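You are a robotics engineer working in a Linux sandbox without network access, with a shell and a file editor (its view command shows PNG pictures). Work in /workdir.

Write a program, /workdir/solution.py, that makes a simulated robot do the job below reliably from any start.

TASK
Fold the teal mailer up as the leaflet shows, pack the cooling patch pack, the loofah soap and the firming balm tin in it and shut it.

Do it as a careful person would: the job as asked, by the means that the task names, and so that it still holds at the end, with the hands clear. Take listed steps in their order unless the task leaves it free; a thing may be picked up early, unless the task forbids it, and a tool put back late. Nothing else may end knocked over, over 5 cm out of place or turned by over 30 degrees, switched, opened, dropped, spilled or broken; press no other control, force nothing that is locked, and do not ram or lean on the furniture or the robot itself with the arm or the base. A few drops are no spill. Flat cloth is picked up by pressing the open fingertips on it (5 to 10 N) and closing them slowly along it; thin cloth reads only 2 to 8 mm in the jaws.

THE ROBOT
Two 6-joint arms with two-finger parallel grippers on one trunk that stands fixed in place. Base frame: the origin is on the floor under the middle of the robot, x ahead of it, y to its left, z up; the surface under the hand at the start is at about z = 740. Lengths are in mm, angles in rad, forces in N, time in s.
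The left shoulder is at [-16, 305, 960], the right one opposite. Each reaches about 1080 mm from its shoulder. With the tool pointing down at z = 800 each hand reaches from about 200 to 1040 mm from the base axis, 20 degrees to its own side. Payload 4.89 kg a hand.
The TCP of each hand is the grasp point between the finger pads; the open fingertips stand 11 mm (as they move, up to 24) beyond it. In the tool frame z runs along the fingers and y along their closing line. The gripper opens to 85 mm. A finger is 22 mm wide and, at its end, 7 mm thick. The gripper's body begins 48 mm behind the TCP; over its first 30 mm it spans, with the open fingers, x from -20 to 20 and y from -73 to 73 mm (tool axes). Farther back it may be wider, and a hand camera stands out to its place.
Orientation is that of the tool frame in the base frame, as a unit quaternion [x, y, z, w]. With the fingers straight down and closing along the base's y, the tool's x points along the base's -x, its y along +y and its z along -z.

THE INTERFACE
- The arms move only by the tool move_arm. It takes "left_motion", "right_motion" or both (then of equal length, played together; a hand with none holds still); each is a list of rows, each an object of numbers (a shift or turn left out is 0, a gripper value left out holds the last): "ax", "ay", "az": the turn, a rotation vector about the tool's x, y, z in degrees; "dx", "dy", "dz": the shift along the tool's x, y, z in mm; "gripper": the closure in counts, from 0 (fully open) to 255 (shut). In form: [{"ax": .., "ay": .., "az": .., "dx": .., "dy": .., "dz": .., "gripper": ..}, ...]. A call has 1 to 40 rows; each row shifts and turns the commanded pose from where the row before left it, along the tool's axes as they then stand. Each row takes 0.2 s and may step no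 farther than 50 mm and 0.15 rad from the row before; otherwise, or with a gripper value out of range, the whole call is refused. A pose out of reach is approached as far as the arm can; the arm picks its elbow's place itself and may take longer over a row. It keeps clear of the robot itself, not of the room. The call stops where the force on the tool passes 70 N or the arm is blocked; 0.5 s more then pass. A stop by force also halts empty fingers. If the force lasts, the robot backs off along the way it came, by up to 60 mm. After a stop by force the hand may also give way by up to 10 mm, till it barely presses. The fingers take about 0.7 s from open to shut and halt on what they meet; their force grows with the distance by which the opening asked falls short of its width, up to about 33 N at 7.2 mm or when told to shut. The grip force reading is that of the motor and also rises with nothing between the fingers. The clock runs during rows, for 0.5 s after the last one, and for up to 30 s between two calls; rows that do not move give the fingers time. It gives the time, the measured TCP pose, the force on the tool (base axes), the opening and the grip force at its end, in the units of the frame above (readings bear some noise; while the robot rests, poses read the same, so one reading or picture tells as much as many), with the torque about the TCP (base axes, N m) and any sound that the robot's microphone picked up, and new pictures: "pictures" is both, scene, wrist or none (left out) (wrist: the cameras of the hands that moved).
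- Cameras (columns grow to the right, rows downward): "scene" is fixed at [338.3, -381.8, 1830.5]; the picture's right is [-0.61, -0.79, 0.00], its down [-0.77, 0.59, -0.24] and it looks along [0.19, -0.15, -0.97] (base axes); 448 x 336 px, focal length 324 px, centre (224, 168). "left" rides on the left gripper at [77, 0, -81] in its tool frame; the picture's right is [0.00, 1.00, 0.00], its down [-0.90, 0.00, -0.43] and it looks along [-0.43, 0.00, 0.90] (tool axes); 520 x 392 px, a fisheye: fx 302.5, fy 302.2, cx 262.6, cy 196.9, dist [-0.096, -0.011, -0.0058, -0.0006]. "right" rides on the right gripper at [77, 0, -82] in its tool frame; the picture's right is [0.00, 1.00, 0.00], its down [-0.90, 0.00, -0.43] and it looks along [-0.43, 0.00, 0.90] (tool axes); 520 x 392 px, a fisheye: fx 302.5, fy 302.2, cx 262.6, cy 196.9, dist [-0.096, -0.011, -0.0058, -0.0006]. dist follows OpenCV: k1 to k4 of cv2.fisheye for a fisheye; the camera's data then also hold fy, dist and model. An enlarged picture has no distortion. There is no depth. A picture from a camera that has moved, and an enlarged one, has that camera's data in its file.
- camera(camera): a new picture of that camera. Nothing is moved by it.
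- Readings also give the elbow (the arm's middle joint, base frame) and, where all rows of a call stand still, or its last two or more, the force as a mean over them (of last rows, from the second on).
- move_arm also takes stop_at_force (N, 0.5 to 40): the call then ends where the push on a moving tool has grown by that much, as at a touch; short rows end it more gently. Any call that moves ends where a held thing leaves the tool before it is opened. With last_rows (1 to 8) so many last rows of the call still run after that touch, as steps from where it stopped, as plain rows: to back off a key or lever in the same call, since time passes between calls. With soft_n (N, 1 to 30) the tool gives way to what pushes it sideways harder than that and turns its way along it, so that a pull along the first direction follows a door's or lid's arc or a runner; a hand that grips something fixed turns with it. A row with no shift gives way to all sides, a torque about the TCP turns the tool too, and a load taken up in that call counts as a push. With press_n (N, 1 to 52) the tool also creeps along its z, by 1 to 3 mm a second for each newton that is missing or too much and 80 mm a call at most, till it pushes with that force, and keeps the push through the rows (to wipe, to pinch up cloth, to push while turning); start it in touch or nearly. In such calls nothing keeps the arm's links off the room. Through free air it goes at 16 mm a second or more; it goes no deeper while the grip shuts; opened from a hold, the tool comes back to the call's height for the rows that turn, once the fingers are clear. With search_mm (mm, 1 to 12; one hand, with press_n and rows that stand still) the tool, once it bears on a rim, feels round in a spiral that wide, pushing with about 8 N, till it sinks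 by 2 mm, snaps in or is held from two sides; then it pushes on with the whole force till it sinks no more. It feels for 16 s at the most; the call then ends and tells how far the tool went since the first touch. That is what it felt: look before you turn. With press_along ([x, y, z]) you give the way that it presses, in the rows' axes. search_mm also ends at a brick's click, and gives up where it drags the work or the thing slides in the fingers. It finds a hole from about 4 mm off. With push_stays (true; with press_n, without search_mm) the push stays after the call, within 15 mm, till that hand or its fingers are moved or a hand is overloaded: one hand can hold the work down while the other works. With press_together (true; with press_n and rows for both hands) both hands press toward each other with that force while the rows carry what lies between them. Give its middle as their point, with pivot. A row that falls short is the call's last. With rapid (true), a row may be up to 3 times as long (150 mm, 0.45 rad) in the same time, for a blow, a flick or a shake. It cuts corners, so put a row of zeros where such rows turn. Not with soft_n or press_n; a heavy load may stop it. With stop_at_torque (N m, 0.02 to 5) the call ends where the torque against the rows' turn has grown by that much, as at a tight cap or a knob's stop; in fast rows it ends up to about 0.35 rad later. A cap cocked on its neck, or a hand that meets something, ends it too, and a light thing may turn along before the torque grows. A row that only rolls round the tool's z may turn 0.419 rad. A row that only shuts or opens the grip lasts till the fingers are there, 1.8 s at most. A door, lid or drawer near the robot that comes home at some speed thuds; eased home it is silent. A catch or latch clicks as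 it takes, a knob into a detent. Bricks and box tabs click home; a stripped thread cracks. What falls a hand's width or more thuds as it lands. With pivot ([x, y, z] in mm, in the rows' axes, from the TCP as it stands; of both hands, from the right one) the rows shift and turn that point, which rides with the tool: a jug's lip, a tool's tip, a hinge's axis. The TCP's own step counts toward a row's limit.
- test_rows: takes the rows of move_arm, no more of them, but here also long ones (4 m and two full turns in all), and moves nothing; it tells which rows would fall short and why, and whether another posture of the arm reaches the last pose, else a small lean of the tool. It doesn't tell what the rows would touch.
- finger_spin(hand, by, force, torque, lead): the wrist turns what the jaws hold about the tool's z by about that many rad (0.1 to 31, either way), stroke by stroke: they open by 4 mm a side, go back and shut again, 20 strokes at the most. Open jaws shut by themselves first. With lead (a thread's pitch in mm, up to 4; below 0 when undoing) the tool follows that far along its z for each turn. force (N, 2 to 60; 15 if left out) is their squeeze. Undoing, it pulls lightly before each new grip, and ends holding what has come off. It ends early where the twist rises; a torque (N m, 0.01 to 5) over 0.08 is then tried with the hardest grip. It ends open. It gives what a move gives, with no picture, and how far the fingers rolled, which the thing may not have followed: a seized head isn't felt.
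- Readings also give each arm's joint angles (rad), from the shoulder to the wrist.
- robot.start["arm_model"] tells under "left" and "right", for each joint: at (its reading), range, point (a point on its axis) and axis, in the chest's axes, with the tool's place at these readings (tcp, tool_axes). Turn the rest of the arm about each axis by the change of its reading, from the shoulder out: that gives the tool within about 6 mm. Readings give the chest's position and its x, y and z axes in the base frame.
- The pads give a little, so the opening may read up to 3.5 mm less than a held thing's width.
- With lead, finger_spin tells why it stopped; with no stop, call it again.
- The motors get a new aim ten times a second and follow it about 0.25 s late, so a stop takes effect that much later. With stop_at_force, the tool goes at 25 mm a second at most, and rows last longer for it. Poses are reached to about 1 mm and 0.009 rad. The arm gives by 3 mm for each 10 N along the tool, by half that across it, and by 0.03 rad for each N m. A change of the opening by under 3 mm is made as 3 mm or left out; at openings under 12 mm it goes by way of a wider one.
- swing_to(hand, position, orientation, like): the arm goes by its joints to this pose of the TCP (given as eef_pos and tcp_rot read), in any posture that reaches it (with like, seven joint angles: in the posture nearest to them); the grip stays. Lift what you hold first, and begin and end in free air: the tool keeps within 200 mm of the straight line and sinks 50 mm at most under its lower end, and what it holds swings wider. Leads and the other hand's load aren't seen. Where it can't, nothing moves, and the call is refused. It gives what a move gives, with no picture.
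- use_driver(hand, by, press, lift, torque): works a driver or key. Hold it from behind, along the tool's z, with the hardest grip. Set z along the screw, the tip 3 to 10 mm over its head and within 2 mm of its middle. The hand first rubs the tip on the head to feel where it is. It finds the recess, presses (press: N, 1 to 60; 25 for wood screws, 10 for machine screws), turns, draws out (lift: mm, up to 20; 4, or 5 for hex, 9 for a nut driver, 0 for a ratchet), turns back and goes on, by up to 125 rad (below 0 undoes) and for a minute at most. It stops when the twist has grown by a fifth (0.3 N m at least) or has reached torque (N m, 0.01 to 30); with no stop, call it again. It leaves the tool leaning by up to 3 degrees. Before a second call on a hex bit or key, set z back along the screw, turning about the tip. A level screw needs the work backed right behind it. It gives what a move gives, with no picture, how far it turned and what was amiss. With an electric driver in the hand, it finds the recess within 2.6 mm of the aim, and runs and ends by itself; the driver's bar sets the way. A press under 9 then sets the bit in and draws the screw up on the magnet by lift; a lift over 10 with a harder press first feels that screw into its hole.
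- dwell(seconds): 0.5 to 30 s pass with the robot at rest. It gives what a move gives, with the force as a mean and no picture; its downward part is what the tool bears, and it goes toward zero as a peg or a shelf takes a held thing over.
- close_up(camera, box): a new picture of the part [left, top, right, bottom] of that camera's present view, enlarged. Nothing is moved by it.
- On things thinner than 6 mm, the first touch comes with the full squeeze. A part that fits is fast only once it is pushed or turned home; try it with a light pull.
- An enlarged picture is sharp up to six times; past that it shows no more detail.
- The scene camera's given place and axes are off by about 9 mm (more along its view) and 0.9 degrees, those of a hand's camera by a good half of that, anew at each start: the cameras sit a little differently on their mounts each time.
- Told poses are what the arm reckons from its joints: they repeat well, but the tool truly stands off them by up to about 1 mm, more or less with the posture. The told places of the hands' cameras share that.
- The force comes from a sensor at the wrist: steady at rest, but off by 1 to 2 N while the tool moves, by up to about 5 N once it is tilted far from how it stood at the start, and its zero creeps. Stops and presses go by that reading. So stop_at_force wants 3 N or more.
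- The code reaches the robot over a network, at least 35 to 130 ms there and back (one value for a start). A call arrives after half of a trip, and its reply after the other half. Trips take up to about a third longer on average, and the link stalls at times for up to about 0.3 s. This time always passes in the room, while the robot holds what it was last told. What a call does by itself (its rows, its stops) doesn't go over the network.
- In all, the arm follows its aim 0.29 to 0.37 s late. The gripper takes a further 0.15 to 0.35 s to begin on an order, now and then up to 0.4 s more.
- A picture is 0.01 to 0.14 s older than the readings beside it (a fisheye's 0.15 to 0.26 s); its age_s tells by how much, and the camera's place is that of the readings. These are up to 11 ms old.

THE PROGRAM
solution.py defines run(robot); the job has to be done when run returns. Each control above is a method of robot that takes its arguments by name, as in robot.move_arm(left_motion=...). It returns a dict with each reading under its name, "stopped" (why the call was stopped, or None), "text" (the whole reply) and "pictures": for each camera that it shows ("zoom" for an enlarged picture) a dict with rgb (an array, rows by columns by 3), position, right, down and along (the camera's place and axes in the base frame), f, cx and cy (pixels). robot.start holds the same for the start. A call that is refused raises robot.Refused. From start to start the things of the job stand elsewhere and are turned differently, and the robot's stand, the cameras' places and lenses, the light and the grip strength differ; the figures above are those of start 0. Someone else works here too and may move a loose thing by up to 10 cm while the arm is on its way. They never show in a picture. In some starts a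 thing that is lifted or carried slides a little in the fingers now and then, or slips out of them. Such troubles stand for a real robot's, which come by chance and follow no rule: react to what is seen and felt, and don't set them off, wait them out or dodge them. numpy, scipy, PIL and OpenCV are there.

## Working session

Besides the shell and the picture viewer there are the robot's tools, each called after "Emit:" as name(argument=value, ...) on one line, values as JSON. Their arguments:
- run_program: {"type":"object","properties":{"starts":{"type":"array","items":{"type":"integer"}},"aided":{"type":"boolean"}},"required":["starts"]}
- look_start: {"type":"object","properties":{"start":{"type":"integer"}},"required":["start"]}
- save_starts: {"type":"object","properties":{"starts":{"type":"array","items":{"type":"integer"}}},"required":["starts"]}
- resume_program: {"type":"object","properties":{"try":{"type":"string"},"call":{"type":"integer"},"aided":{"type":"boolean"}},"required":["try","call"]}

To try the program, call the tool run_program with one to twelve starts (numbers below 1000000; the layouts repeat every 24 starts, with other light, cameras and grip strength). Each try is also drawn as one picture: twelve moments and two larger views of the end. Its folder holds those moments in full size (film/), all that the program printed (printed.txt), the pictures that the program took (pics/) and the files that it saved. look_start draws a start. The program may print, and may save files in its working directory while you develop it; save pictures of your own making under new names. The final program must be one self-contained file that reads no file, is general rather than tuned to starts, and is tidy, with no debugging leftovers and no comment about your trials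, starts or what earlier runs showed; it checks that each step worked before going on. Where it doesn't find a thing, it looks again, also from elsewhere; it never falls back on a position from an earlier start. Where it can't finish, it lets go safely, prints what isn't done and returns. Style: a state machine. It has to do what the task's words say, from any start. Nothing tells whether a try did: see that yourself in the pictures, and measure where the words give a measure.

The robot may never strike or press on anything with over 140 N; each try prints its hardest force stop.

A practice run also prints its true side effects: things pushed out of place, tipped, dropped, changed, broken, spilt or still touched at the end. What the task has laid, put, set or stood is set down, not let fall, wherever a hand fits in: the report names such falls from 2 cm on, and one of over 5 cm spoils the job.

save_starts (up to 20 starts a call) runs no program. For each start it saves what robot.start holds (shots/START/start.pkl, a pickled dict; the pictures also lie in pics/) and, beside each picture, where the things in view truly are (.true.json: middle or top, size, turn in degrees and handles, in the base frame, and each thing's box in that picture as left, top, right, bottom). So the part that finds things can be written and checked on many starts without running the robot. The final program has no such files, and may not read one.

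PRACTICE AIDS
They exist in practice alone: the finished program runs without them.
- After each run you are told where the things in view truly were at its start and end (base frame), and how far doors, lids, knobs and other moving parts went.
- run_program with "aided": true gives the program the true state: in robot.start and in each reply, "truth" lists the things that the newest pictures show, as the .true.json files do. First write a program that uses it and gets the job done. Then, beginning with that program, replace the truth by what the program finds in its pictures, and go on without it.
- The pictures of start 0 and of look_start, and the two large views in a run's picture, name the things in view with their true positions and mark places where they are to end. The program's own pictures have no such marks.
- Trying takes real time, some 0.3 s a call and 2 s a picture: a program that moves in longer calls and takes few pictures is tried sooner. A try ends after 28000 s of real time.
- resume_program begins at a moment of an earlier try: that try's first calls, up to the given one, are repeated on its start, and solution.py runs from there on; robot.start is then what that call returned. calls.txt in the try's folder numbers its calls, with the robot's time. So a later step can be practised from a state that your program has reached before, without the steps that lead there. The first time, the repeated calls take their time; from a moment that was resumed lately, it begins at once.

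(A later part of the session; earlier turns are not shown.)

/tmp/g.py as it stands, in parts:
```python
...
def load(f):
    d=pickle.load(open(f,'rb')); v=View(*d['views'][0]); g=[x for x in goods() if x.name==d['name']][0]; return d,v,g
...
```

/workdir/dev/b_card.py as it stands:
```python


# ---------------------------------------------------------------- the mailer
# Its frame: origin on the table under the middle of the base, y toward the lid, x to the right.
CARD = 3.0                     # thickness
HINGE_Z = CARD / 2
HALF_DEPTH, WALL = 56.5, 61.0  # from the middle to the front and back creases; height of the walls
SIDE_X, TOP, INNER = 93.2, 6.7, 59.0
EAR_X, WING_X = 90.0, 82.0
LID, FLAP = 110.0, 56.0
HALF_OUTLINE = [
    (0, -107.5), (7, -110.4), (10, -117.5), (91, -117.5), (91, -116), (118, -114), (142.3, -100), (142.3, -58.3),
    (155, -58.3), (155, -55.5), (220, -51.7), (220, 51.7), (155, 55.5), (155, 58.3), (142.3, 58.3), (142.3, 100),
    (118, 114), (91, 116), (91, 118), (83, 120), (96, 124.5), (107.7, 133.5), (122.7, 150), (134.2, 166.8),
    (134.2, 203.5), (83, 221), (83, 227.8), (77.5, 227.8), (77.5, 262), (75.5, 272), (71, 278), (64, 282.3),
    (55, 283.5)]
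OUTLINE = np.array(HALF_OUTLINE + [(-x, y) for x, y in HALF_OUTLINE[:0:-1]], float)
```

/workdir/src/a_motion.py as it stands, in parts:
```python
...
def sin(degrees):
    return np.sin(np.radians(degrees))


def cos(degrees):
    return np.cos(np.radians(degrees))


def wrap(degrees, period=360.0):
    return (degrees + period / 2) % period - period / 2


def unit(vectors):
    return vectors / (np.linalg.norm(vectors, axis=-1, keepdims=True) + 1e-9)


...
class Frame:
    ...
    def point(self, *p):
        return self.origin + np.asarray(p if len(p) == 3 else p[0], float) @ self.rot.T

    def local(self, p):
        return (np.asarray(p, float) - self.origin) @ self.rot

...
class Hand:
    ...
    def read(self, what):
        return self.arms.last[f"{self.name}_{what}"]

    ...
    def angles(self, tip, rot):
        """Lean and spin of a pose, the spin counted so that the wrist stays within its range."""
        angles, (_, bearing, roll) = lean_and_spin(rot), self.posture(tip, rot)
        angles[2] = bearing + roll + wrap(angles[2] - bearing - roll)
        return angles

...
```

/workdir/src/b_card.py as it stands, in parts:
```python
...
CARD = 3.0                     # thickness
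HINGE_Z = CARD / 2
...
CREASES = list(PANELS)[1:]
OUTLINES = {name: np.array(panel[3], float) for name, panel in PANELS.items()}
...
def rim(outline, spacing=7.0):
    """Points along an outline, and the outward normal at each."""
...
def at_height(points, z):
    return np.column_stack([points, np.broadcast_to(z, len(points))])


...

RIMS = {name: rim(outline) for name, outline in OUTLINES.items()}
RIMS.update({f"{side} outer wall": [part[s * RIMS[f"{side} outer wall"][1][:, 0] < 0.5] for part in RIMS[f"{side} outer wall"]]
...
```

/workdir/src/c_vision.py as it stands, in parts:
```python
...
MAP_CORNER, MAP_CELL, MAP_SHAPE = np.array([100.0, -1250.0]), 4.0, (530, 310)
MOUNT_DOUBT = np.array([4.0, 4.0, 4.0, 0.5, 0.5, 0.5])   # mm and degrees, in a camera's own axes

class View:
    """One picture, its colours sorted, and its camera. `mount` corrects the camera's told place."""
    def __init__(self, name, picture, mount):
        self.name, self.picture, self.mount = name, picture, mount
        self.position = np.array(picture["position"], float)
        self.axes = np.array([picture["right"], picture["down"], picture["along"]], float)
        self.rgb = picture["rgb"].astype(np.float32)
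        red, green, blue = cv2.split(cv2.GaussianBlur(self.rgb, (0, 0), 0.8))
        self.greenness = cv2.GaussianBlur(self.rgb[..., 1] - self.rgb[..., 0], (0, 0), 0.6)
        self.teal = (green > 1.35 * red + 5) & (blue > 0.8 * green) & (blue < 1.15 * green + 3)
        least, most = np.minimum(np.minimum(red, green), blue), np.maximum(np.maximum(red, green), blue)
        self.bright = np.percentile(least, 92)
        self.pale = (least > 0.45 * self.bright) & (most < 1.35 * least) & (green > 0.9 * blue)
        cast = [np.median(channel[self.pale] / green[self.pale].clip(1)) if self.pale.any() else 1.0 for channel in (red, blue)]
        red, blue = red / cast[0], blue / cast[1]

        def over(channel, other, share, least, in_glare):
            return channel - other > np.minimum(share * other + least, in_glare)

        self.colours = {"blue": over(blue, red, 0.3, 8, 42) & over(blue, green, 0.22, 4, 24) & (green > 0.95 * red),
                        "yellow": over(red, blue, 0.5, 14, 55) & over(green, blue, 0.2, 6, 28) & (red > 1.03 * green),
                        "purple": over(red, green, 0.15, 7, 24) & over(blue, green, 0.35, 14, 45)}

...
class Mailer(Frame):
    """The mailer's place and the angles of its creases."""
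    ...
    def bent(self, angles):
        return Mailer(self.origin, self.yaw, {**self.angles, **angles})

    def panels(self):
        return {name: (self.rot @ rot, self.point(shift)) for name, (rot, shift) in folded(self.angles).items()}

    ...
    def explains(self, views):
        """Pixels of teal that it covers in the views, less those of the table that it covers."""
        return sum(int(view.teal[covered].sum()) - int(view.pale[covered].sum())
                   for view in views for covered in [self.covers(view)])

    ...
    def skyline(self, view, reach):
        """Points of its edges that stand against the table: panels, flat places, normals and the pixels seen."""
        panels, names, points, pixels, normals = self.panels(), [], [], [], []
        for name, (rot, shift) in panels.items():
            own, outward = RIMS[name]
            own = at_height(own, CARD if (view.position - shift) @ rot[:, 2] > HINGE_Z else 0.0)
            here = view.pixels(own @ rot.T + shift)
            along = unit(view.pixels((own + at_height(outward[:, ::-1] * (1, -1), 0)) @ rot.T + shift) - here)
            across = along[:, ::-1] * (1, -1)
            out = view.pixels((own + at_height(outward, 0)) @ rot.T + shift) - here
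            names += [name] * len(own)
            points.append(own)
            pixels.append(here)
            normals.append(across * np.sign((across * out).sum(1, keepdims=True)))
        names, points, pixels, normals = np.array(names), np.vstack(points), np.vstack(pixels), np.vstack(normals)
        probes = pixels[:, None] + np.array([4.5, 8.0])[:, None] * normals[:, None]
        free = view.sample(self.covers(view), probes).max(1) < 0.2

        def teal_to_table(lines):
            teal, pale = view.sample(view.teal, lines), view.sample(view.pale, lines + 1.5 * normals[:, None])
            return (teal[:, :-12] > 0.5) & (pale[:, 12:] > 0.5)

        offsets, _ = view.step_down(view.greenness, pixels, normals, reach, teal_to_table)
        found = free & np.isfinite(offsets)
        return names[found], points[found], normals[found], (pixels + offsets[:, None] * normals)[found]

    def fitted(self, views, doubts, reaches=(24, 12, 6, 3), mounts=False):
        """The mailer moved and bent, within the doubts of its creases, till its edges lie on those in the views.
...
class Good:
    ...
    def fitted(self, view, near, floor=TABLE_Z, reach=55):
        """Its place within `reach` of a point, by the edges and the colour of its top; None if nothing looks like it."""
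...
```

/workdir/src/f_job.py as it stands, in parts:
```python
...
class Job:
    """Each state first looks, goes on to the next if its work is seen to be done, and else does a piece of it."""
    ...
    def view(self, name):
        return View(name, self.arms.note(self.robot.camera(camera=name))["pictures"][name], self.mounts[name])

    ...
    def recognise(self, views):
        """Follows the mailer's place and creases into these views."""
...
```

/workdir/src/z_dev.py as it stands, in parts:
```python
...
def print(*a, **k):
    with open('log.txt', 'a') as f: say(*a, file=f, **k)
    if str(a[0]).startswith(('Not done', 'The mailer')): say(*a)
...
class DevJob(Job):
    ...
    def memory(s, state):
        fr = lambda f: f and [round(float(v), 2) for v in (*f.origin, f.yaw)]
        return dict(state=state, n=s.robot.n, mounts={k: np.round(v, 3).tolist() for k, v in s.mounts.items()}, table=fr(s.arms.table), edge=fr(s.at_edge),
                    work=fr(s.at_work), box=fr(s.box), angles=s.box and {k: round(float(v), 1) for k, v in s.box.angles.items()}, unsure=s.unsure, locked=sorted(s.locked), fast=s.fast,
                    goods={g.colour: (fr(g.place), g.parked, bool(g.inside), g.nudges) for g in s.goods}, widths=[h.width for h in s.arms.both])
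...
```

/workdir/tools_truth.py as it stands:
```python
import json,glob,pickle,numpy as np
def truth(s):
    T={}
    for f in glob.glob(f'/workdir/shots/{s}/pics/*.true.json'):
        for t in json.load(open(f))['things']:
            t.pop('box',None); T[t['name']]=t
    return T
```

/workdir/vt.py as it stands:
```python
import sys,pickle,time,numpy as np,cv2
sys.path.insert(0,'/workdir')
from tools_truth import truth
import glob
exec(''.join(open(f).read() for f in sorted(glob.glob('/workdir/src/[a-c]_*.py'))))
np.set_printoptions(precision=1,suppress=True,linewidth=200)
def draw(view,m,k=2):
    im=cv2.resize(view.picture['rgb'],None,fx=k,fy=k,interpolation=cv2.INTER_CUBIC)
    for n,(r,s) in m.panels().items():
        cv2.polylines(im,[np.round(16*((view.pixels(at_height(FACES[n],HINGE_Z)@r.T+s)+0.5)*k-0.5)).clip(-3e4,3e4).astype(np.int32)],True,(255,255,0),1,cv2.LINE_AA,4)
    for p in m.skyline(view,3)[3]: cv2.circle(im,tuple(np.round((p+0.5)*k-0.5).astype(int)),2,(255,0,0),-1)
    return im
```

View /tmp/m.png

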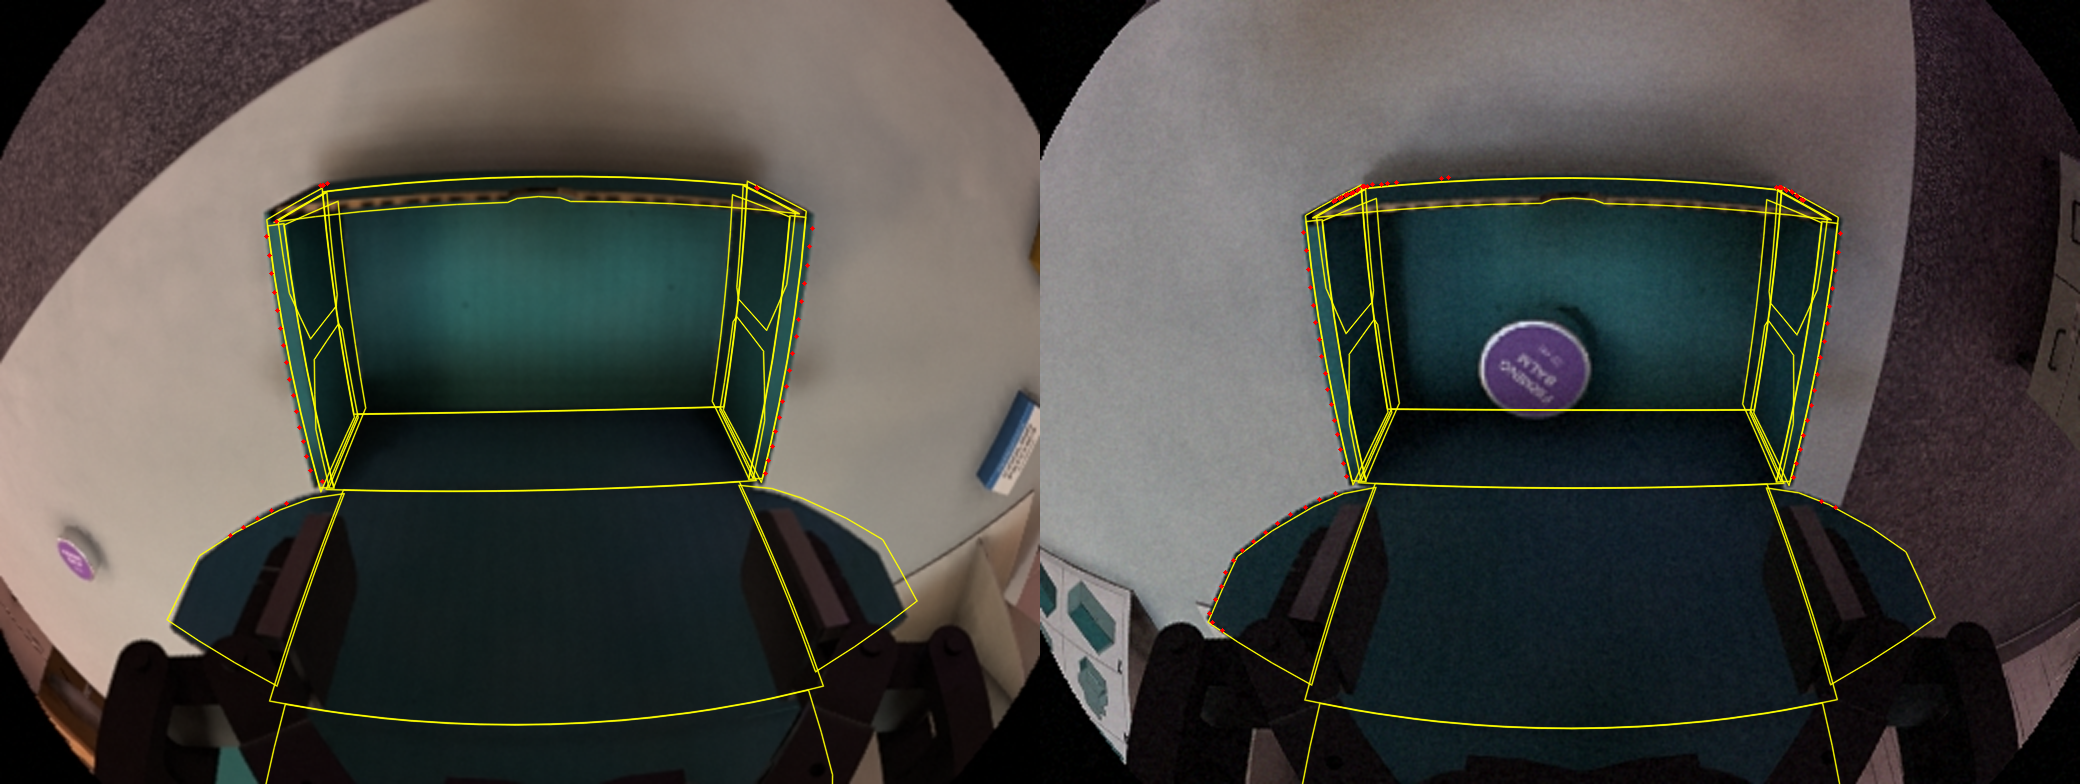

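```bash
cd /workdir && cat > rec_eval.py <<'E'
"""re-run Job.recognise on saved rec_*.pkl; usage: rec_eval.py GLOB [-v]"""
import sys,pickle,glob,json,re,os,numpy as np,collections
exec(''.join(open(f).read() for f in sorted(glob.glob('/workdir/src/[a-f]_*.py'))))
np.set_printoptions(precision=1,suppress=True,linewidth=200)
TRUE = {'flap': 'tuck flap', 'left wing': 'left lid wing', 'right wing': 'right lid wing'}
def short(k): return ''.join(w[0] for w in k.split()).upper() + ('i' if k.endswith('wing') else '')
class J(Job):
    def __init__(s): pass
    def accept(s,b,*a): s.box=b
out=collections.defaultdict(list)
for f in sorted(x for g in sys.argv[1].split(',') for x in glob.glob(f'/workdir/runs/{g}.pkl')):
    d=pickle.load(open(f,'rb')); n=int(f[-7:-4]); M=[json.loads(l) for l in open(os.path.dirname(f)+'/memory.txt')]
    m=[x for x in M if x['n']<n][-1]
    if 'teal mailer' not in d['truth'] or d['truth']['teal mailer'].get('tilt',0)>5: continue
    j=J(); j.box=Mailer(*d['box']); j.unsure=d['unsure']; j.fast=m['fast']; j.recognise([View(*x) for x in d['views']]); b=j.box; t=d['truth']['teal mailer']
    e=[*((b.origin[:2]-t['centre'][:2])@b.rot[:2,:2]),wrap(b.yaw-t['yaw'])]
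    ang={c:b.angles.get(c,0)-d['truth'][TRUE.get(c,c)]['now'] for c in CREASES if c not in j.fast and TRUE.get(c,c) in d['truth']}
    w=max(ang,key=lambda c:abs(ang[c]))
    out[m['state']].append((*np.abs(e),abs(ang[w]),b.agreeing,100*b.agreement))
    if '-v' in sys.argv or max(np.abs(e))>3: print(f[14:],m['state'],np.array(e),b.agreeing,round(b.agreement,2),' '.join(f'{short(c)}{a:+.0f}' for c,a in ang.items() if abs(a)>5))
for k,v in out.items(): v=np.array(v); print(f'{k:10s}',len(v),'mean',v.mean(0),'max',v[:,:4].max(0),'min',v[:,4:].min(0))
E
time python3 rec_eval.py '051_start1[78]/rec_*,051_start4/rec_[01][0-8]*,051_start14/rec_[01][0-3]*,050_start9/rec_*,048_start0/rec_[01]*'
```

```text
Traceback (most recent call last):
  File "/workdir/rec_eval.py", line 15, in <module>
    j=J(); j.box=Mailer(*d['box']); j.unsure=d['unsure']; j.fast=m['fast']; j.recognise([View(*x) for x in d['views']]); b=j.box; t=d['truth']['teal mailer']
                                                                 ~^^^^^^^^
KeyError: 'fast'

real	0m0.390s
user	0m0.549s
sys	0m0.032s
```

```bash
cd /workdir && sed -i "s/m\['fast'\]/m.get('fast',{})/" rec_eval.py && G='051_start1[78]/rec_*,051_start4/rec_[01][0-8]*,051_start14/rec_[01][0-3]*,050_start9/rec_*,048_start0/rec_[01]*' && time python3 rec_eval.py $G && cp src/c_vision.py /tmp/c_old.py && python3 - <<'E'
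p='src/c_vision.py'; s=open(p).read()
s=s.replace('''        self.teal = (green > 1.35 * red + 5) & (blue > 0.8 * green) & (blue < 1.15 * green + 3)
        least, most = np.minimum(np.minimum(red, green), blue), np.maximum(np.maximum(red, green), blue)
        self.bright = np.percentile(least, 92)
''','''        least, most = np.minimum(np.minimum(red, green), blue), np.maximum(np.maximum(red, green), blue)
        self.bright = np.percentile(least, 92)
        self.teal = (green > 1.35 * red + 5) & (blue > 0.8 * green) & (blue < 1.15 * green + 3)
        self.teal |= (green > 1.15 * red + 3) & (blue > 0.8 * green) & (blue < 1.5 * green) & (most < 0.45 * self.bright)
''')
open(p,'w').write(s)
E
python3 rec_eval.py $G
```

```text
048_start0/rec_132.pkl DRAG [-0.2 -7.7  0.2] 254 0.78 FW+10 BW-7 L+6
LIFT_BACK  8 mean [  0.6   0.7   0.3   1.9 241.9  96.8] max [0.9 1.3 0.8 3.5] min [174.   95.5]
FRONT_WALL 3 mean [  0.5   0.8   0.3   5.5 221.7  96. ] max [ 0.8  0.9  0.5 12. ] min [194.   94.5]
BACK_WALL  5 mean [  0.3   0.8   0.2   7.4 113.4  92.3] max [ 0.9  1.2  0.5 14.2] min [79.  86.2]
DRAG       5 mean [  0.3   2.4   0.2   4.4 178.8  89.6] max [1.  7.7 0.5 9.9] min [143.   78.4]
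EARS       9 mean [  0.6   0.6   0.1   5.4 213.4  93.7] max [0.9 1.5 0.3 6.9] min [176.   89.2]
SIDES      7 mean [  0.5   0.6   0.5   8.2 260.1  84.6] max [ 1.3  1.2  0.8 13.2] min [213.   75.8]
PACK       34 mean [ 0.9  0.9  0.4  1.7 47.5 80. ] max [1.6 2.3 1.1 3.5] min [28. 63.]
WINGS      9 mean [  0.4   0.3   0.2   2.2 234.8  78.2] max [1.1 0.7 0.6 3.7] min [186.   70.4]
FLAP       3 mean [  0.4   0.7   0.1   3.1 293.7  74.1] max [0.6 1.  0.3 5.2] min [258.   69.7]
LID        3 mean [  0.4   0.2   0.2  50.6 330.7  83.4] max [ 0.8  0.5  0.4 53.9] min [303.   80.6]
048_start0/rec_132.pkl DRAG [ 0.4 -7.7  0.3] 258 0.81 FW+7 BW-7 L+6
LIFT_BACK  8 mean [  0.6   0.7   0.3   1.9 242.4  96.8] max [0.9 1.3 0.8 3.5] min [176.   95.5]
FRONT_WALL 3 mean [  0.5   0.8   0.3   5.5 223.   96. ] max [ 0.8  0.9  0.5 12.1] min [194.   94.5]
BACK_WALL  5 mean [  0.6   1.1   0.2   5.7 183.2  88.8] max [ 0.9  1.7  0.5 11.8] min [146.  83.]
DRAG       5 mean [  0.6   2.5   0.3   3.7 227.8  89.2] max [1.1 7.7 0.5 6.7] min [213.   80.6]
EARS       9 mean [  0.7   0.7   0.1   5.6 264.2  92.5] max [1.1 1.6 0.3 6.7] min [247.   89.4]
SIDES      7 mean [  0.3   0.6   0.5  11.7 323.7  83.9] max [ 0.7  1.3  0.9 27.8] min [295.   73.9]
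PACK       34 mean [ 0.8  0.9  0.2  1.5 76.1 87.4] max [1.5 1.6 0.7 1.8] min [63.  69.1]
WINGS      9 mean [  0.3   0.3   0.2   1.8 284.1  80. ] max [1.  0.8 0.7 3.5] min [266.   73.5]
FLAP       3 mean [  0.4   0.7   0.1   2.7 308.3  75.2] max [0.5 1.1 0.3 3.7] min [279.  71.]
LID        3 mean [  0.4   0.2   0.2  43.3 319.7  82.4] max [ 0.7  0.5  0.4 53.3] min [303.   80.5]
real	0m24.020s
user	0m23.318s
sys	0m0.507s
```

```bash
cd /workdir && for s in 2 4 20; do grep -A3 "lock False" runs/051_start$s/log.txt | grep "see at" | head -1 | cut -c1-260; done; for s in 17 18; do grep -A2 "lock True" runs/051_start$s/log.txt | grep "see at" | cut -c1-260; done; python3 rec_eval.py '051_start1[78]/rec_[12][0-9]*,051_start4/rec_1[5-8]*,048_start0/rec_1[3-9]*' -v | grep -E "SIDES|DRAG"; cat runs/052_start2/log.txt | cut -c1-200
```

```text
  #209 see at [ 538.2 -136.4] -96.6 n=83 0.59 err [ 3.2 53.9] 3.4 FW85/88 BW86/88 L3/-1 LFE90/85 LBE90/85 LOW45/51 LWT-15/56 LIW74/44 RFE82/90 RBE84/90 RWi-6/-1 ROW89/90 RWT86/82 RIW90/97
  #211 see at [ 497.8 -204.9] -94.0 n=83 0.58 err [ 4.4 50.3] 5.0 FW87/88 BW82/88 LFE90/85 LBE90/85 LOW47/51 LWT-10/56 LIW35/56 RFE84/90 RBE77/90 RWi-6/1 ROW90/90 RWT86/86 RIW100/94
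  #211 see at [622.2 140.8] -78.9 n=249 0.89 err [ 1.2 -0.1] 0.1 FW88/88 BW88/88 LFE90/85 LBE91/85 LOW51/51 LWT45/57 LIW75/48 RFE85/90 RBE84/90 ROW91/90 RWT87/81 RIW90/98
  #178 see at [687.1 106.7] -69.2 n=213 0.88 err [ 1.3 -0.3] 0.8 FW88/88 BW84/87 LFE86/84 LBE79/73 LWT4/1 LIW5/0 RFE85/90 RBE83/90 ROW91/90 RWT90/82 RIW90/98
  #211 see at [693.1 107.8] -68.5 n=242 0.84 err [0.6 1. ] -0.5 FW89/89 BW85/89 L3/-2 LFE83/90 LBE82/90 LOW90/90 LWT89/95 LIW99/86 RFE83/90 RBE81/90 ROW90/90 RWT89/82 RIW90/98
  #185 see at [521.8 -66.6] -90.4 n=265 0.81 err [ 0.7 -1.2] -0.4 FW88/88 BW85/87 LFE77/81 LBE79/80 RFE84/90 RBE83/90 ROW91/90 RWT88/85 RIW90/94
  #212 see at [525.6 -68. ] -89.6 n=247 0.76 err [0.  0.6] -0.6 FW89/89 BW85/89 L4/-2 LFE89/90 LBE90/90 LOW93/90 LWT90/95 LIW89/85 RFE84/90 RBE82/90 ROW90/90 RWT88/85 RIW90/94
048_start0/rec_132.pkl DRAG [ 0.4 -7.7  0.3] 258 0.81 FW+7 BW-7 L+6
048_start0/rec_192.pkl SIDES [-0.1  0.1  0.4] 340 0.88 LFE+6 LBE+5 RFE-6 RBE-7
051_start17/rec_118.pkl DRAG [ 0.2 -0.2  0.5] 213 0.93 
051_start17/rec_178.pkl SIDES [ 0.2 -0.1  0.9] 302 0.89 LBE+7 RFE-6 RBE-7 RWT+8 RIW-8
051_start17/rec_211.pkl SIDES [ 0.4  1.3 -0.4] 329 0.85 LFE-6 LBE-6 LOW-8 LWT-9 LIW+17 RFE-7 RBE-8 RWT+8 RIW-8
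051_start18/rec_125.pkl DRAG [-0.8 -1.1  0.1] 224 0.9 
051_start18/rec_185.pkl SIDES [ 0.3 -1.3 -0.4] 315 0.81 RFE-5 RBE-7
051_start18/rec_212.pkl SIDES [-0.3  0.4 -0.4] 295 0.74 L+6 RFE-6 RBE-8
051_start4/rec_180.pkl SIDES [-0.7 -1.1 -0.5] 338 0.88 RFE-5 RBE-7 RWT-28 RIW+14
DRAG       3 mean [  0.5   3.    0.3   4.2 231.7  87.7] max [0.8 7.7 0.5 6.7] min [213.   80.6]
SIDES      6 mean [  0.3   0.7   0.5  12.4 319.8  83.9] max [ 0.7  1.3  0.9 27.8] min [295.   73.9]
#175 t=433 SIDES
  #178 see at [ 522.4 -127.4] -90.8 n=233 0.84 err [ 0.5 -0.6] 0.2 FW89/88 BW86 LFE84/79 LBE84/78 RFE85/90 RBE84/90 ROW90/90 RWT87/82 RIW90/97
   #187 STOP stopped in row 14 (left hand): the held thing left the tool; the commanded pose is now the measured one
  #190 rolled l:[-80.2 -14.2  27.4] w29.5 g1 F[ 1.1 -0.6 -0.3] box [-0.5  1.6  1. ] -0 LOW90 LWT98 LIW53 clicks 0
  #192 low l:[-82.4 -11.8  16.8] w26.4 g8 F[ 1.8 -4.3  7.6] box [-0.5  3.6  1. ] -0 LOW89 LWT98 LIW63 clicks 0
  #195 shut l:[-88.7 -10.9  17. ] w19.6 g18 F[ 3.2 -2.7  9.6] box [-3.5  3.5  1. ] -0 LOW89 LWT80 LIW88 clicks 0
  #197 loose l:[-89.2 -10.9  16.4] w12.0 g0 F[ 0.9 -0.9 -1.3] box [0.5 4.6 1. ] -0 LOW90 LWT80 LIW99 clicks 0
   #199 TXT heard: click, click
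  #200 shut l:[-89.3 -10.9  16.3] w9.2 g25 F[ 1.  -1.2 -1.5] box [0.5 4.6 2. ] -0 LOW90 LWT81 LIW100 clicks 2
  #202 loose l:[-89.  -10.8  17.7] w12.4 g0 F[ 0.5 -0.2 -1.5] box [0.5 5.6 1. ] -0 LOW90 LWT81 LIW98 clicks 2
cpu 1
```

```bash
cd /workdir && cat > rec_pert.py <<'E'
import sys,time; A=sys.argv; sys.argv=['x','none']
exec(open('/workdir/rec_eval.py').read())
rng=np.random.default_rng(int(A[2]) if A[2:] else 0); bad=0;N=0; t0=time.time()
for f in sorted(x for g in A[1].split(',') for x in glob.glob(f'/workdir/runs/{g}.pkl')):
    d=pickle.load(open(f,'rb')); n=int(f[-7:-4]); M=[json.loads(l) for l in open(os.path.dirname(f)+'/memory.txt')]
    m=[x for x in M if x['n']<n][-1]; t=d['truth'].get('teal mailer')
    if not t or t.get('tilt',0)>5: continue
    V=[View(*x) for x in d['views']]
    for r in (0,15,40,100):
        a=rng.uniform(0,360); p=np.array([r*cos(a),r*sin(a),0]); dy=rng.uniform(-1,1)*min(r/3,20)
        j=J(); j.box=Mailer(d['box'][0]+p,d['box'][1]+dy,d['box'][2]); j.unsure=d['unsure']; j.fast=m.get('fast',{}); j.recognise(V); b=j.box
        e=np.array([*((b.origin[:2]-t['centre'][:2])@b.rot[:2,:2]),wrap(b.yaw-t['yaw'])]); N+=1
        if max(np.abs(e))>3.2: bad+=1; print(f[14:],m['state'],r,p[:2]@b.rot[:2,:2],round(dy),'err',e,b.agreeing,round(b.agreement,2))
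print(bad,'of',N,(time.time()-t0)/N)
E
python3 rec_pert.py '051_start18/rec_*,051_start2/rec_209,048_start0/rec_1[0-4]*,051_start17/rec_1*,051_start17/rec_3[5-9]*'
```

```text
048_start0/rec_132.pkl DRAG 0 [0. 0.] 0 err [ 0.4 -7.7  0.3] 258 0.81
048_start0/rec_132.pkl DRAG 15 [-14.3  -4.6] -1 err [ 0.6 -7.7  0.2] 288 0.8
048_start0/rec_132.pkl DRAG 100 [ 87.6 -48.2] 6 err [ 0.4 -7.3  0.2] 246 0.79
048_start0/rec_148.pkl EARS 40 [ 36.7 -15.8] 4 err [ -0.5 -11.4   0.1] 222 0.78
051_start18/rec_125.pkl DRAG 40 [-20.4 -34.4] 9 err [-0.3 -5.2  0.2] 244 0.8
051_start18/rec_328.pkl LID 100 [100.   -2.1] 14 err [52.2  0.   0.2] 186 0.72
6 of 136 0.30051172305555907
```

```bash
cd /workdir && cat > /tmp/t12.py <<'E'
import sys,time; sys.argv=['x','none']
exec(open('/workdir/rec_eval.py').read())
exec(open('/workdir/vt.py').read().split("np.set_printoptions(precision=1,suppress=True,linewidth=200)")[1])
d=pickle.load(open('runs/048_start0/rec_132.pkl','rb')); V=[View(*x) for x in d['views']]; t=d['truth']['teal mailer']
b=Mailer(*d['box']); print(b.local(t['centre']),wrap(t['yaw']-b.yaw),d['unsure'],{k:round(v) for k,v in b.angles.items()})
print({k:v.get('now') for k,v in d['truth'].items() if v.get('now')})
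doubts={n:4.0 if b.angles.get(n,0)>15 else 1.5 for n in CREASES}
for dy in (-8,0,8,16):
    r=Mailer(b.point(0,dy,0),b.yaw,b.angles).fitted(V,doubts); print(dy,r.local(t['centre']),r.agreeing,r.agreement,r.explains(V),{k:round(v) for k,v in r.angles.items() if abs(v)>3})
    if dy==0: cv2.imwrite('/tmp/m.png',np.hstack([draw(v,r,2) for v in V])[...,::-1])
E
python3 /tmp/t12.py
```

```text
[-1.4 -0.7  2. ] -0.2995829210356078 [] {'front wall': 95, 'back wall': 83, 'lid': 1, 'flap': -1, 'left front ear': -1, 'left back ear': -2, 'left wing': 1, 'left outer wall': -2, 'left wall top': 0, 'left inner wall': 1, 'right front ear': 2, 'right back ear': -2, 'right wing': 0, 'right outer wall': -2, 'right wall top': 2, 'right inner wall': 3}
{'front wall': 83.1, 'back wall': 80.6, 'right front ear': -0.9, 'left front ear': -0.9, 'right back ear': -3.7, 'right wall top': -0.5, 'left back ear': -3.7, 'right inner wall': 0.4, 'lid': 0.8, 'left inner wall': -0.1, 'tuck flap': 1.2}
-8 [-0.6  7.7  2. ] 262 0.81875 75163 {'front wall': 90, 'back wall': 74, 'lid': 7, 'left back ear': -6, 'right back ear': -6}
0 [-0.4  7.7  2. ] 258 0.80625 75170 {'front wall': 90, 'back wall': 74, 'lid': 7, 'left back ear': -6, 'right back ear': -6}
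8 [-0.9  9.1  2. ] 276 0.7796610169491526 74878 {'front wall': 92, 'back wall': 73, 'lid': 8, 'left back ear': -7, 'right back ear': -7}
16 [-0.3  7.6  2. ] 287 0.7994428969359332 75350 {'front wall': 93, 'back wall': 74, 'lid': 7, 'left back ear': -6, 'right back ear': -6}
```

View /tmp/m.png

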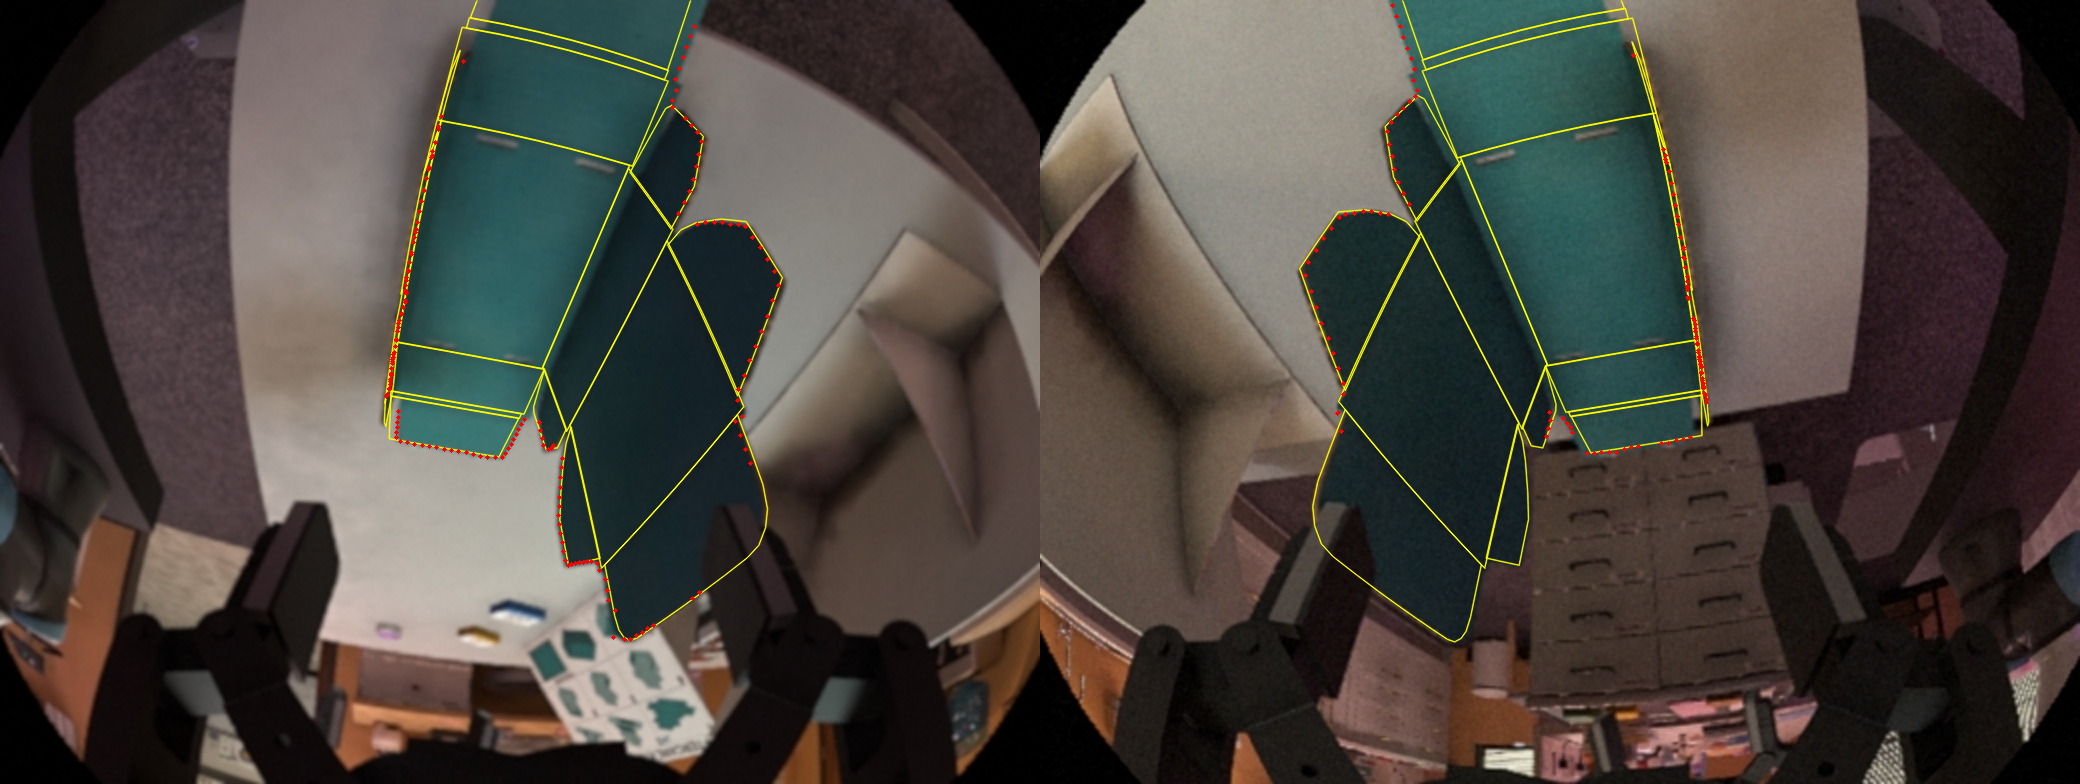

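```bash
cd /workdir && python3 - <<'E'
p='src/c_vision.py'; s=open(p).read()
old=s[s.index("        panels, names, points, pixels, normals = self.panels()"):s.index("        probes = pixels[:, None]")]
new='''        panels, names, points, pixels, normals = self.panels(), [], [], [], []
        for name, (own, outward) in RIMS.items():
            rot, shift = panels[name]
            facing = unit(view.position - at_height(own, HINGE_Z) @ rot.T - shift) @ rot[:, 2]
            if np.abs(facing).mean() < EDGE_ON:
                continue
            own = at_height(own, CARD * (facing > 0))
            here = view.pixels(own @ rot.T + shift)
            along = unit(view.pixels((own + at_height(outward[:, ::-1] * (1, -1), 0)) @ rot.T + shift) - here)
            across = along[:, ::-1] * (1, -1)
            out = view.pixels((own + at_height(outward, 0)) @ rot.T + shift) - here
            names += [name] * len(own)
            points.append(own)
            pixels.append(here)
            normals.append(across * np.sign((across * out).sum(1, keepdims=True)))
        names, points, pixels, normals = np.array(names), np.vstack(points), np.vstack(pixels), np.vstack(normals)
'''
s=s.replace(old,new)
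s=s.replace('''MOUNT_DOUBT =''','''EDGE_ON = 0.14                 # the edges of a panel seen at a flatter angle can't be told apart
MOUNT_DOUBT =''',1)
open(p,'w').write(s)
p='src/b_card.py'; s=open(p).read()
s=s.replace("RIMS = {name: rim(outline) for name, outline in OUTLINES.items()}","RIMS = {name: rim(OUTLINES[name]) for name in CREASES}")
open(p,'w').write(s)
E
G='051_start1[78]/rec_*,051_start4/rec_[01][0-8]*,051_start14/rec_[01][0-3]*,050_start9/rec_*,048_start0/rec_[01]*'
for e in 0.14 0.22; do sed -i "s/^EDGE_ON = 0\.[0-9]* /EDGE_ON = $e /" src/c_vision.py; python3 rec_eval.py $G;  python3 rec_pert.py '051_start18/rec_*,051_start2/rec_209,048_start0/rec_1[0-4]*,051_start17/rec_1*,051_start17/rec_3[5-9]*'; done
```

```text
LIFT_BACK  8 mean [  0.6   0.7   0.3   1.9 242.4  96.8] max [0.9 1.3 0.8 3.5] min [176.   95.5]
FRONT_WALL 3 mean [  0.5   0.8   0.3   2.4 207.7  96.7] max [0.9 0.9 0.5 2.6] min [180.   96.1]
BACK_WALL  5 mean [  0.5   1.    0.2   6.6 170.   89.7] max [ 0.9  1.5  0.5 12.6] min [132.   81.5]
DRAG       5 mean [  0.5   0.9   0.2   6.8 182.2  89.9] max [ 1.2  1.5  0.5 14.1] min [161.   88.5]
EARS       9 mean [  0.7   0.7   0.1   5.5 258.9  92.3] max [1.2 1.6 0.3 6.8] min [219.   88.3]
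SIDES      7 mean [  0.4   0.5   0.4  12.9 247.3  81.6] max [ 0.9  1.1  0.9 35.4] min [194.   70.8]
PACK       34 mean [ 0.9  1.1  0.2  1.5 61.6 85.5] max [1.6 1.9 0.7 1.7] min [52.  65.8]
WINGS      9 mean [  0.4   0.6   0.2   4.  210.4  76.5] max [ 1.   1.2  0.7 25.5] min [171.   68.4]
FLAP       3 mean [  0.4   0.6   0.2   2.2 214.7  74. ] max [0.6 0.9 0.5 3.1] min [178.   71.5]
LID        3 mean [  0.6   0.3   0.2  54.1 271.7  79.8] max [ 0.8  0.5  0.5 54.4] min [237.   76.9]
051_start18/rec_328.pkl LID 100 [100.   -2.1] 14 err [35.7  0.5  0.2] 114 0.84
1 of 136 0.34837598835720734
LIFT_BACK  8 mean [  0.6   0.7   0.3   1.9 242.4  96.8] max [0.9 1.3 0.8 3.5] min [176.   95.5]
FRONT_WALL 3 mean [  0.5   0.8   0.3   2.4 207.3  96.4] max [0.9 0.9 0.5 2.6] min [179.   96.1]
BACK_WALL  5 mean [  0.5   1.    0.2   7.  166.6  89.4] max [ 0.9  1.4  0.5 12.6] min [132.   81.5]
DRAG       5 mean [  0.5   0.9   0.2   7.2 177.6  89.4] max [ 1.1  1.5  0.6 14.1] min [155.   87.6]
EARS       9 mean [  0.7   0.7   0.1   5.4 211.8  91.5] max [1.2 1.5 0.2 6.7] min [175.   86.2]
SIDES      7 mean [  0.5   0.6   0.4  21.4 248.1  82.6] max [ 0.9  1.1  0.9 49.6] min [194.   70.8]
PACK       34 mean [ 0.9  1.1  0.2  1.5 61.6 85.5] max [1.6 1.9 0.7 1.7] min [52.  65.8]
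WINGS      9 mean [  0.4   0.6   0.2   4.  210.4  76.5] max [ 1.   1.2  0.7 25.5] min [171.   68.4]
FLAP       3 mean [  0.4   0.6   0.2   2.2 214.7  74. ] max [0.6 0.9 0.5 3.1] min [178.   71.5]
LID        3 mean [  0.6   0.3   0.2  54.1 271.7  79.8] max [ 0.8  0.5  0.5 54.4] min [237.   76.9]
051_start18/rec_328.pkl LID 100 [100.   -2.1] 14 err [33.9  0.5  0.2] 108 0.83
1 of 136 0.3146822715506834
```

```bash
cd /workdir && sed -i "s/^EDGE_ON = 0\.[0-9]* /EDGE_ON = 0.14 /" src/c_vision.py; python3 rec_eval.py '051_start1[78]/rec_[23]*,050_start9/rec_*' -v | grep -E "pkl (WINGS|FLAP|LID)"
```

```text
050_start9/rec_284.pkl WINGS [-0.3  0.8  0.1] 227 0.8 
050_start9/rec_296.pkl WINGS [-0.3  0.6 -0.1] 232 0.79 
050_start9/rec_308.pkl WINGS [-0.   0.3 -0.2] 213 0.71 
050_start9/rec_323.pkl FLAP [ 0.6 -0.9  0. ] 230 0.73 
050_start9/rec_338.pkl LID [0.2 0.1 0.1] 291 0.81 L+54 F+15 LWi+9 RWi+6
051_start17/rec_354.pkl WINGS [0.3 0.8 0.7] 215 0.82 
051_start17/rec_366.pkl WINGS [-0.1  1.2  0.3] 215 0.8 
051_start17/rec_378.pkl WINGS [ 1.  1. -0.] 228 0.81 
051_start17/rec_393.pkl FLAP [0.3 0.9 0.5] 236 0.78 
051_start18/rec_274.pkl WINGS [-0.7  0.4  0.4] 171 0.68 
051_start18/rec_286.pkl WINGS [-0.6  0.3  0.2] 195 0.73 
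051_start18/rec_298.pkl WINGS [-0.3  0.1 -0.1] 198 0.74 LWi+26
051_start18/rec_313.pkl FLAP [-0.3 -0.2  0.1] 178 0.71 
051_start18/rec_328.pkl LID [-0.7  0.1  0.1] 237 0.77 L+54 F+15 LWi+7 RWi+7
```

```bash
cd /workdir && cat > /tmp/t12.py <<'E'
import sys,time; sys.argv=['x','none']
exec(open('/workdir/rec_eval.py').read())
exec(open('/workdir/vt.py').read().split("np.set_printoptions(precision=1,suppress=True,linewidth=200)")[1])
d=pickle.load(open('runs/051_start18/rec_298.pkl','rb')); V=[View(*x) for x in d['views']]; t=d['truth']['teal mailer']
b=Mailer(*d['box']); print(d['unsure'])
doubts={'lid':1.5,'flap':1.5,'left wing':12,'right wing':4}
for R in ((24,),(24,12),(24,12,6,3),(12,6,3)):
    r=b.fitted(V,doubts,R); print(R,r.local(t['centre']),r.agreeing,r.agreement,r.explains(V),{k:round(r.angles[k]) for k in doubts})
print([(a,r.bent({'left wing':a}).explains(V)) for a in range(56,121,8)])
cv2.imwrite('/tmp/m.png',np.hstack([draw(v,r,2) for v in V])[...,::-1])
E
python3 /tmp/t12.py
```

```text
['left wing']
(24,) [-0.3 -0.3  1. ] 197 0.7296296296296296 35443 {'lid': -3, 'flap': 4, 'left wing': 92, 'right wing': 93}
(24, 12) [-0.4 -0.3  1. ] 202 0.7318840579710145 35430 {'lid': -3, 'flap': 4, 'left wing': 92, 'right wing': 93}
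(24, 12, 6, 3) [ 0.3 -0.2  1. ] 198 0.7471698113207547 35514 {'lid': -2, 'flap': 4, 'left wing': 106, 'right wing': 92}
(12, 6, 3) [ 0.3 -0.2  1. ] 199 0.7453183520599251 35619 {'lid': -2, 'flap': 3, 'left wing': 94, 'right wing': 92}
[(56, 35421), (64, 35494), (72, 35552), (80, 35594), (88, 35609), (96, 35615), (104, 35539), (112, 35382), (120, 35197)]
```

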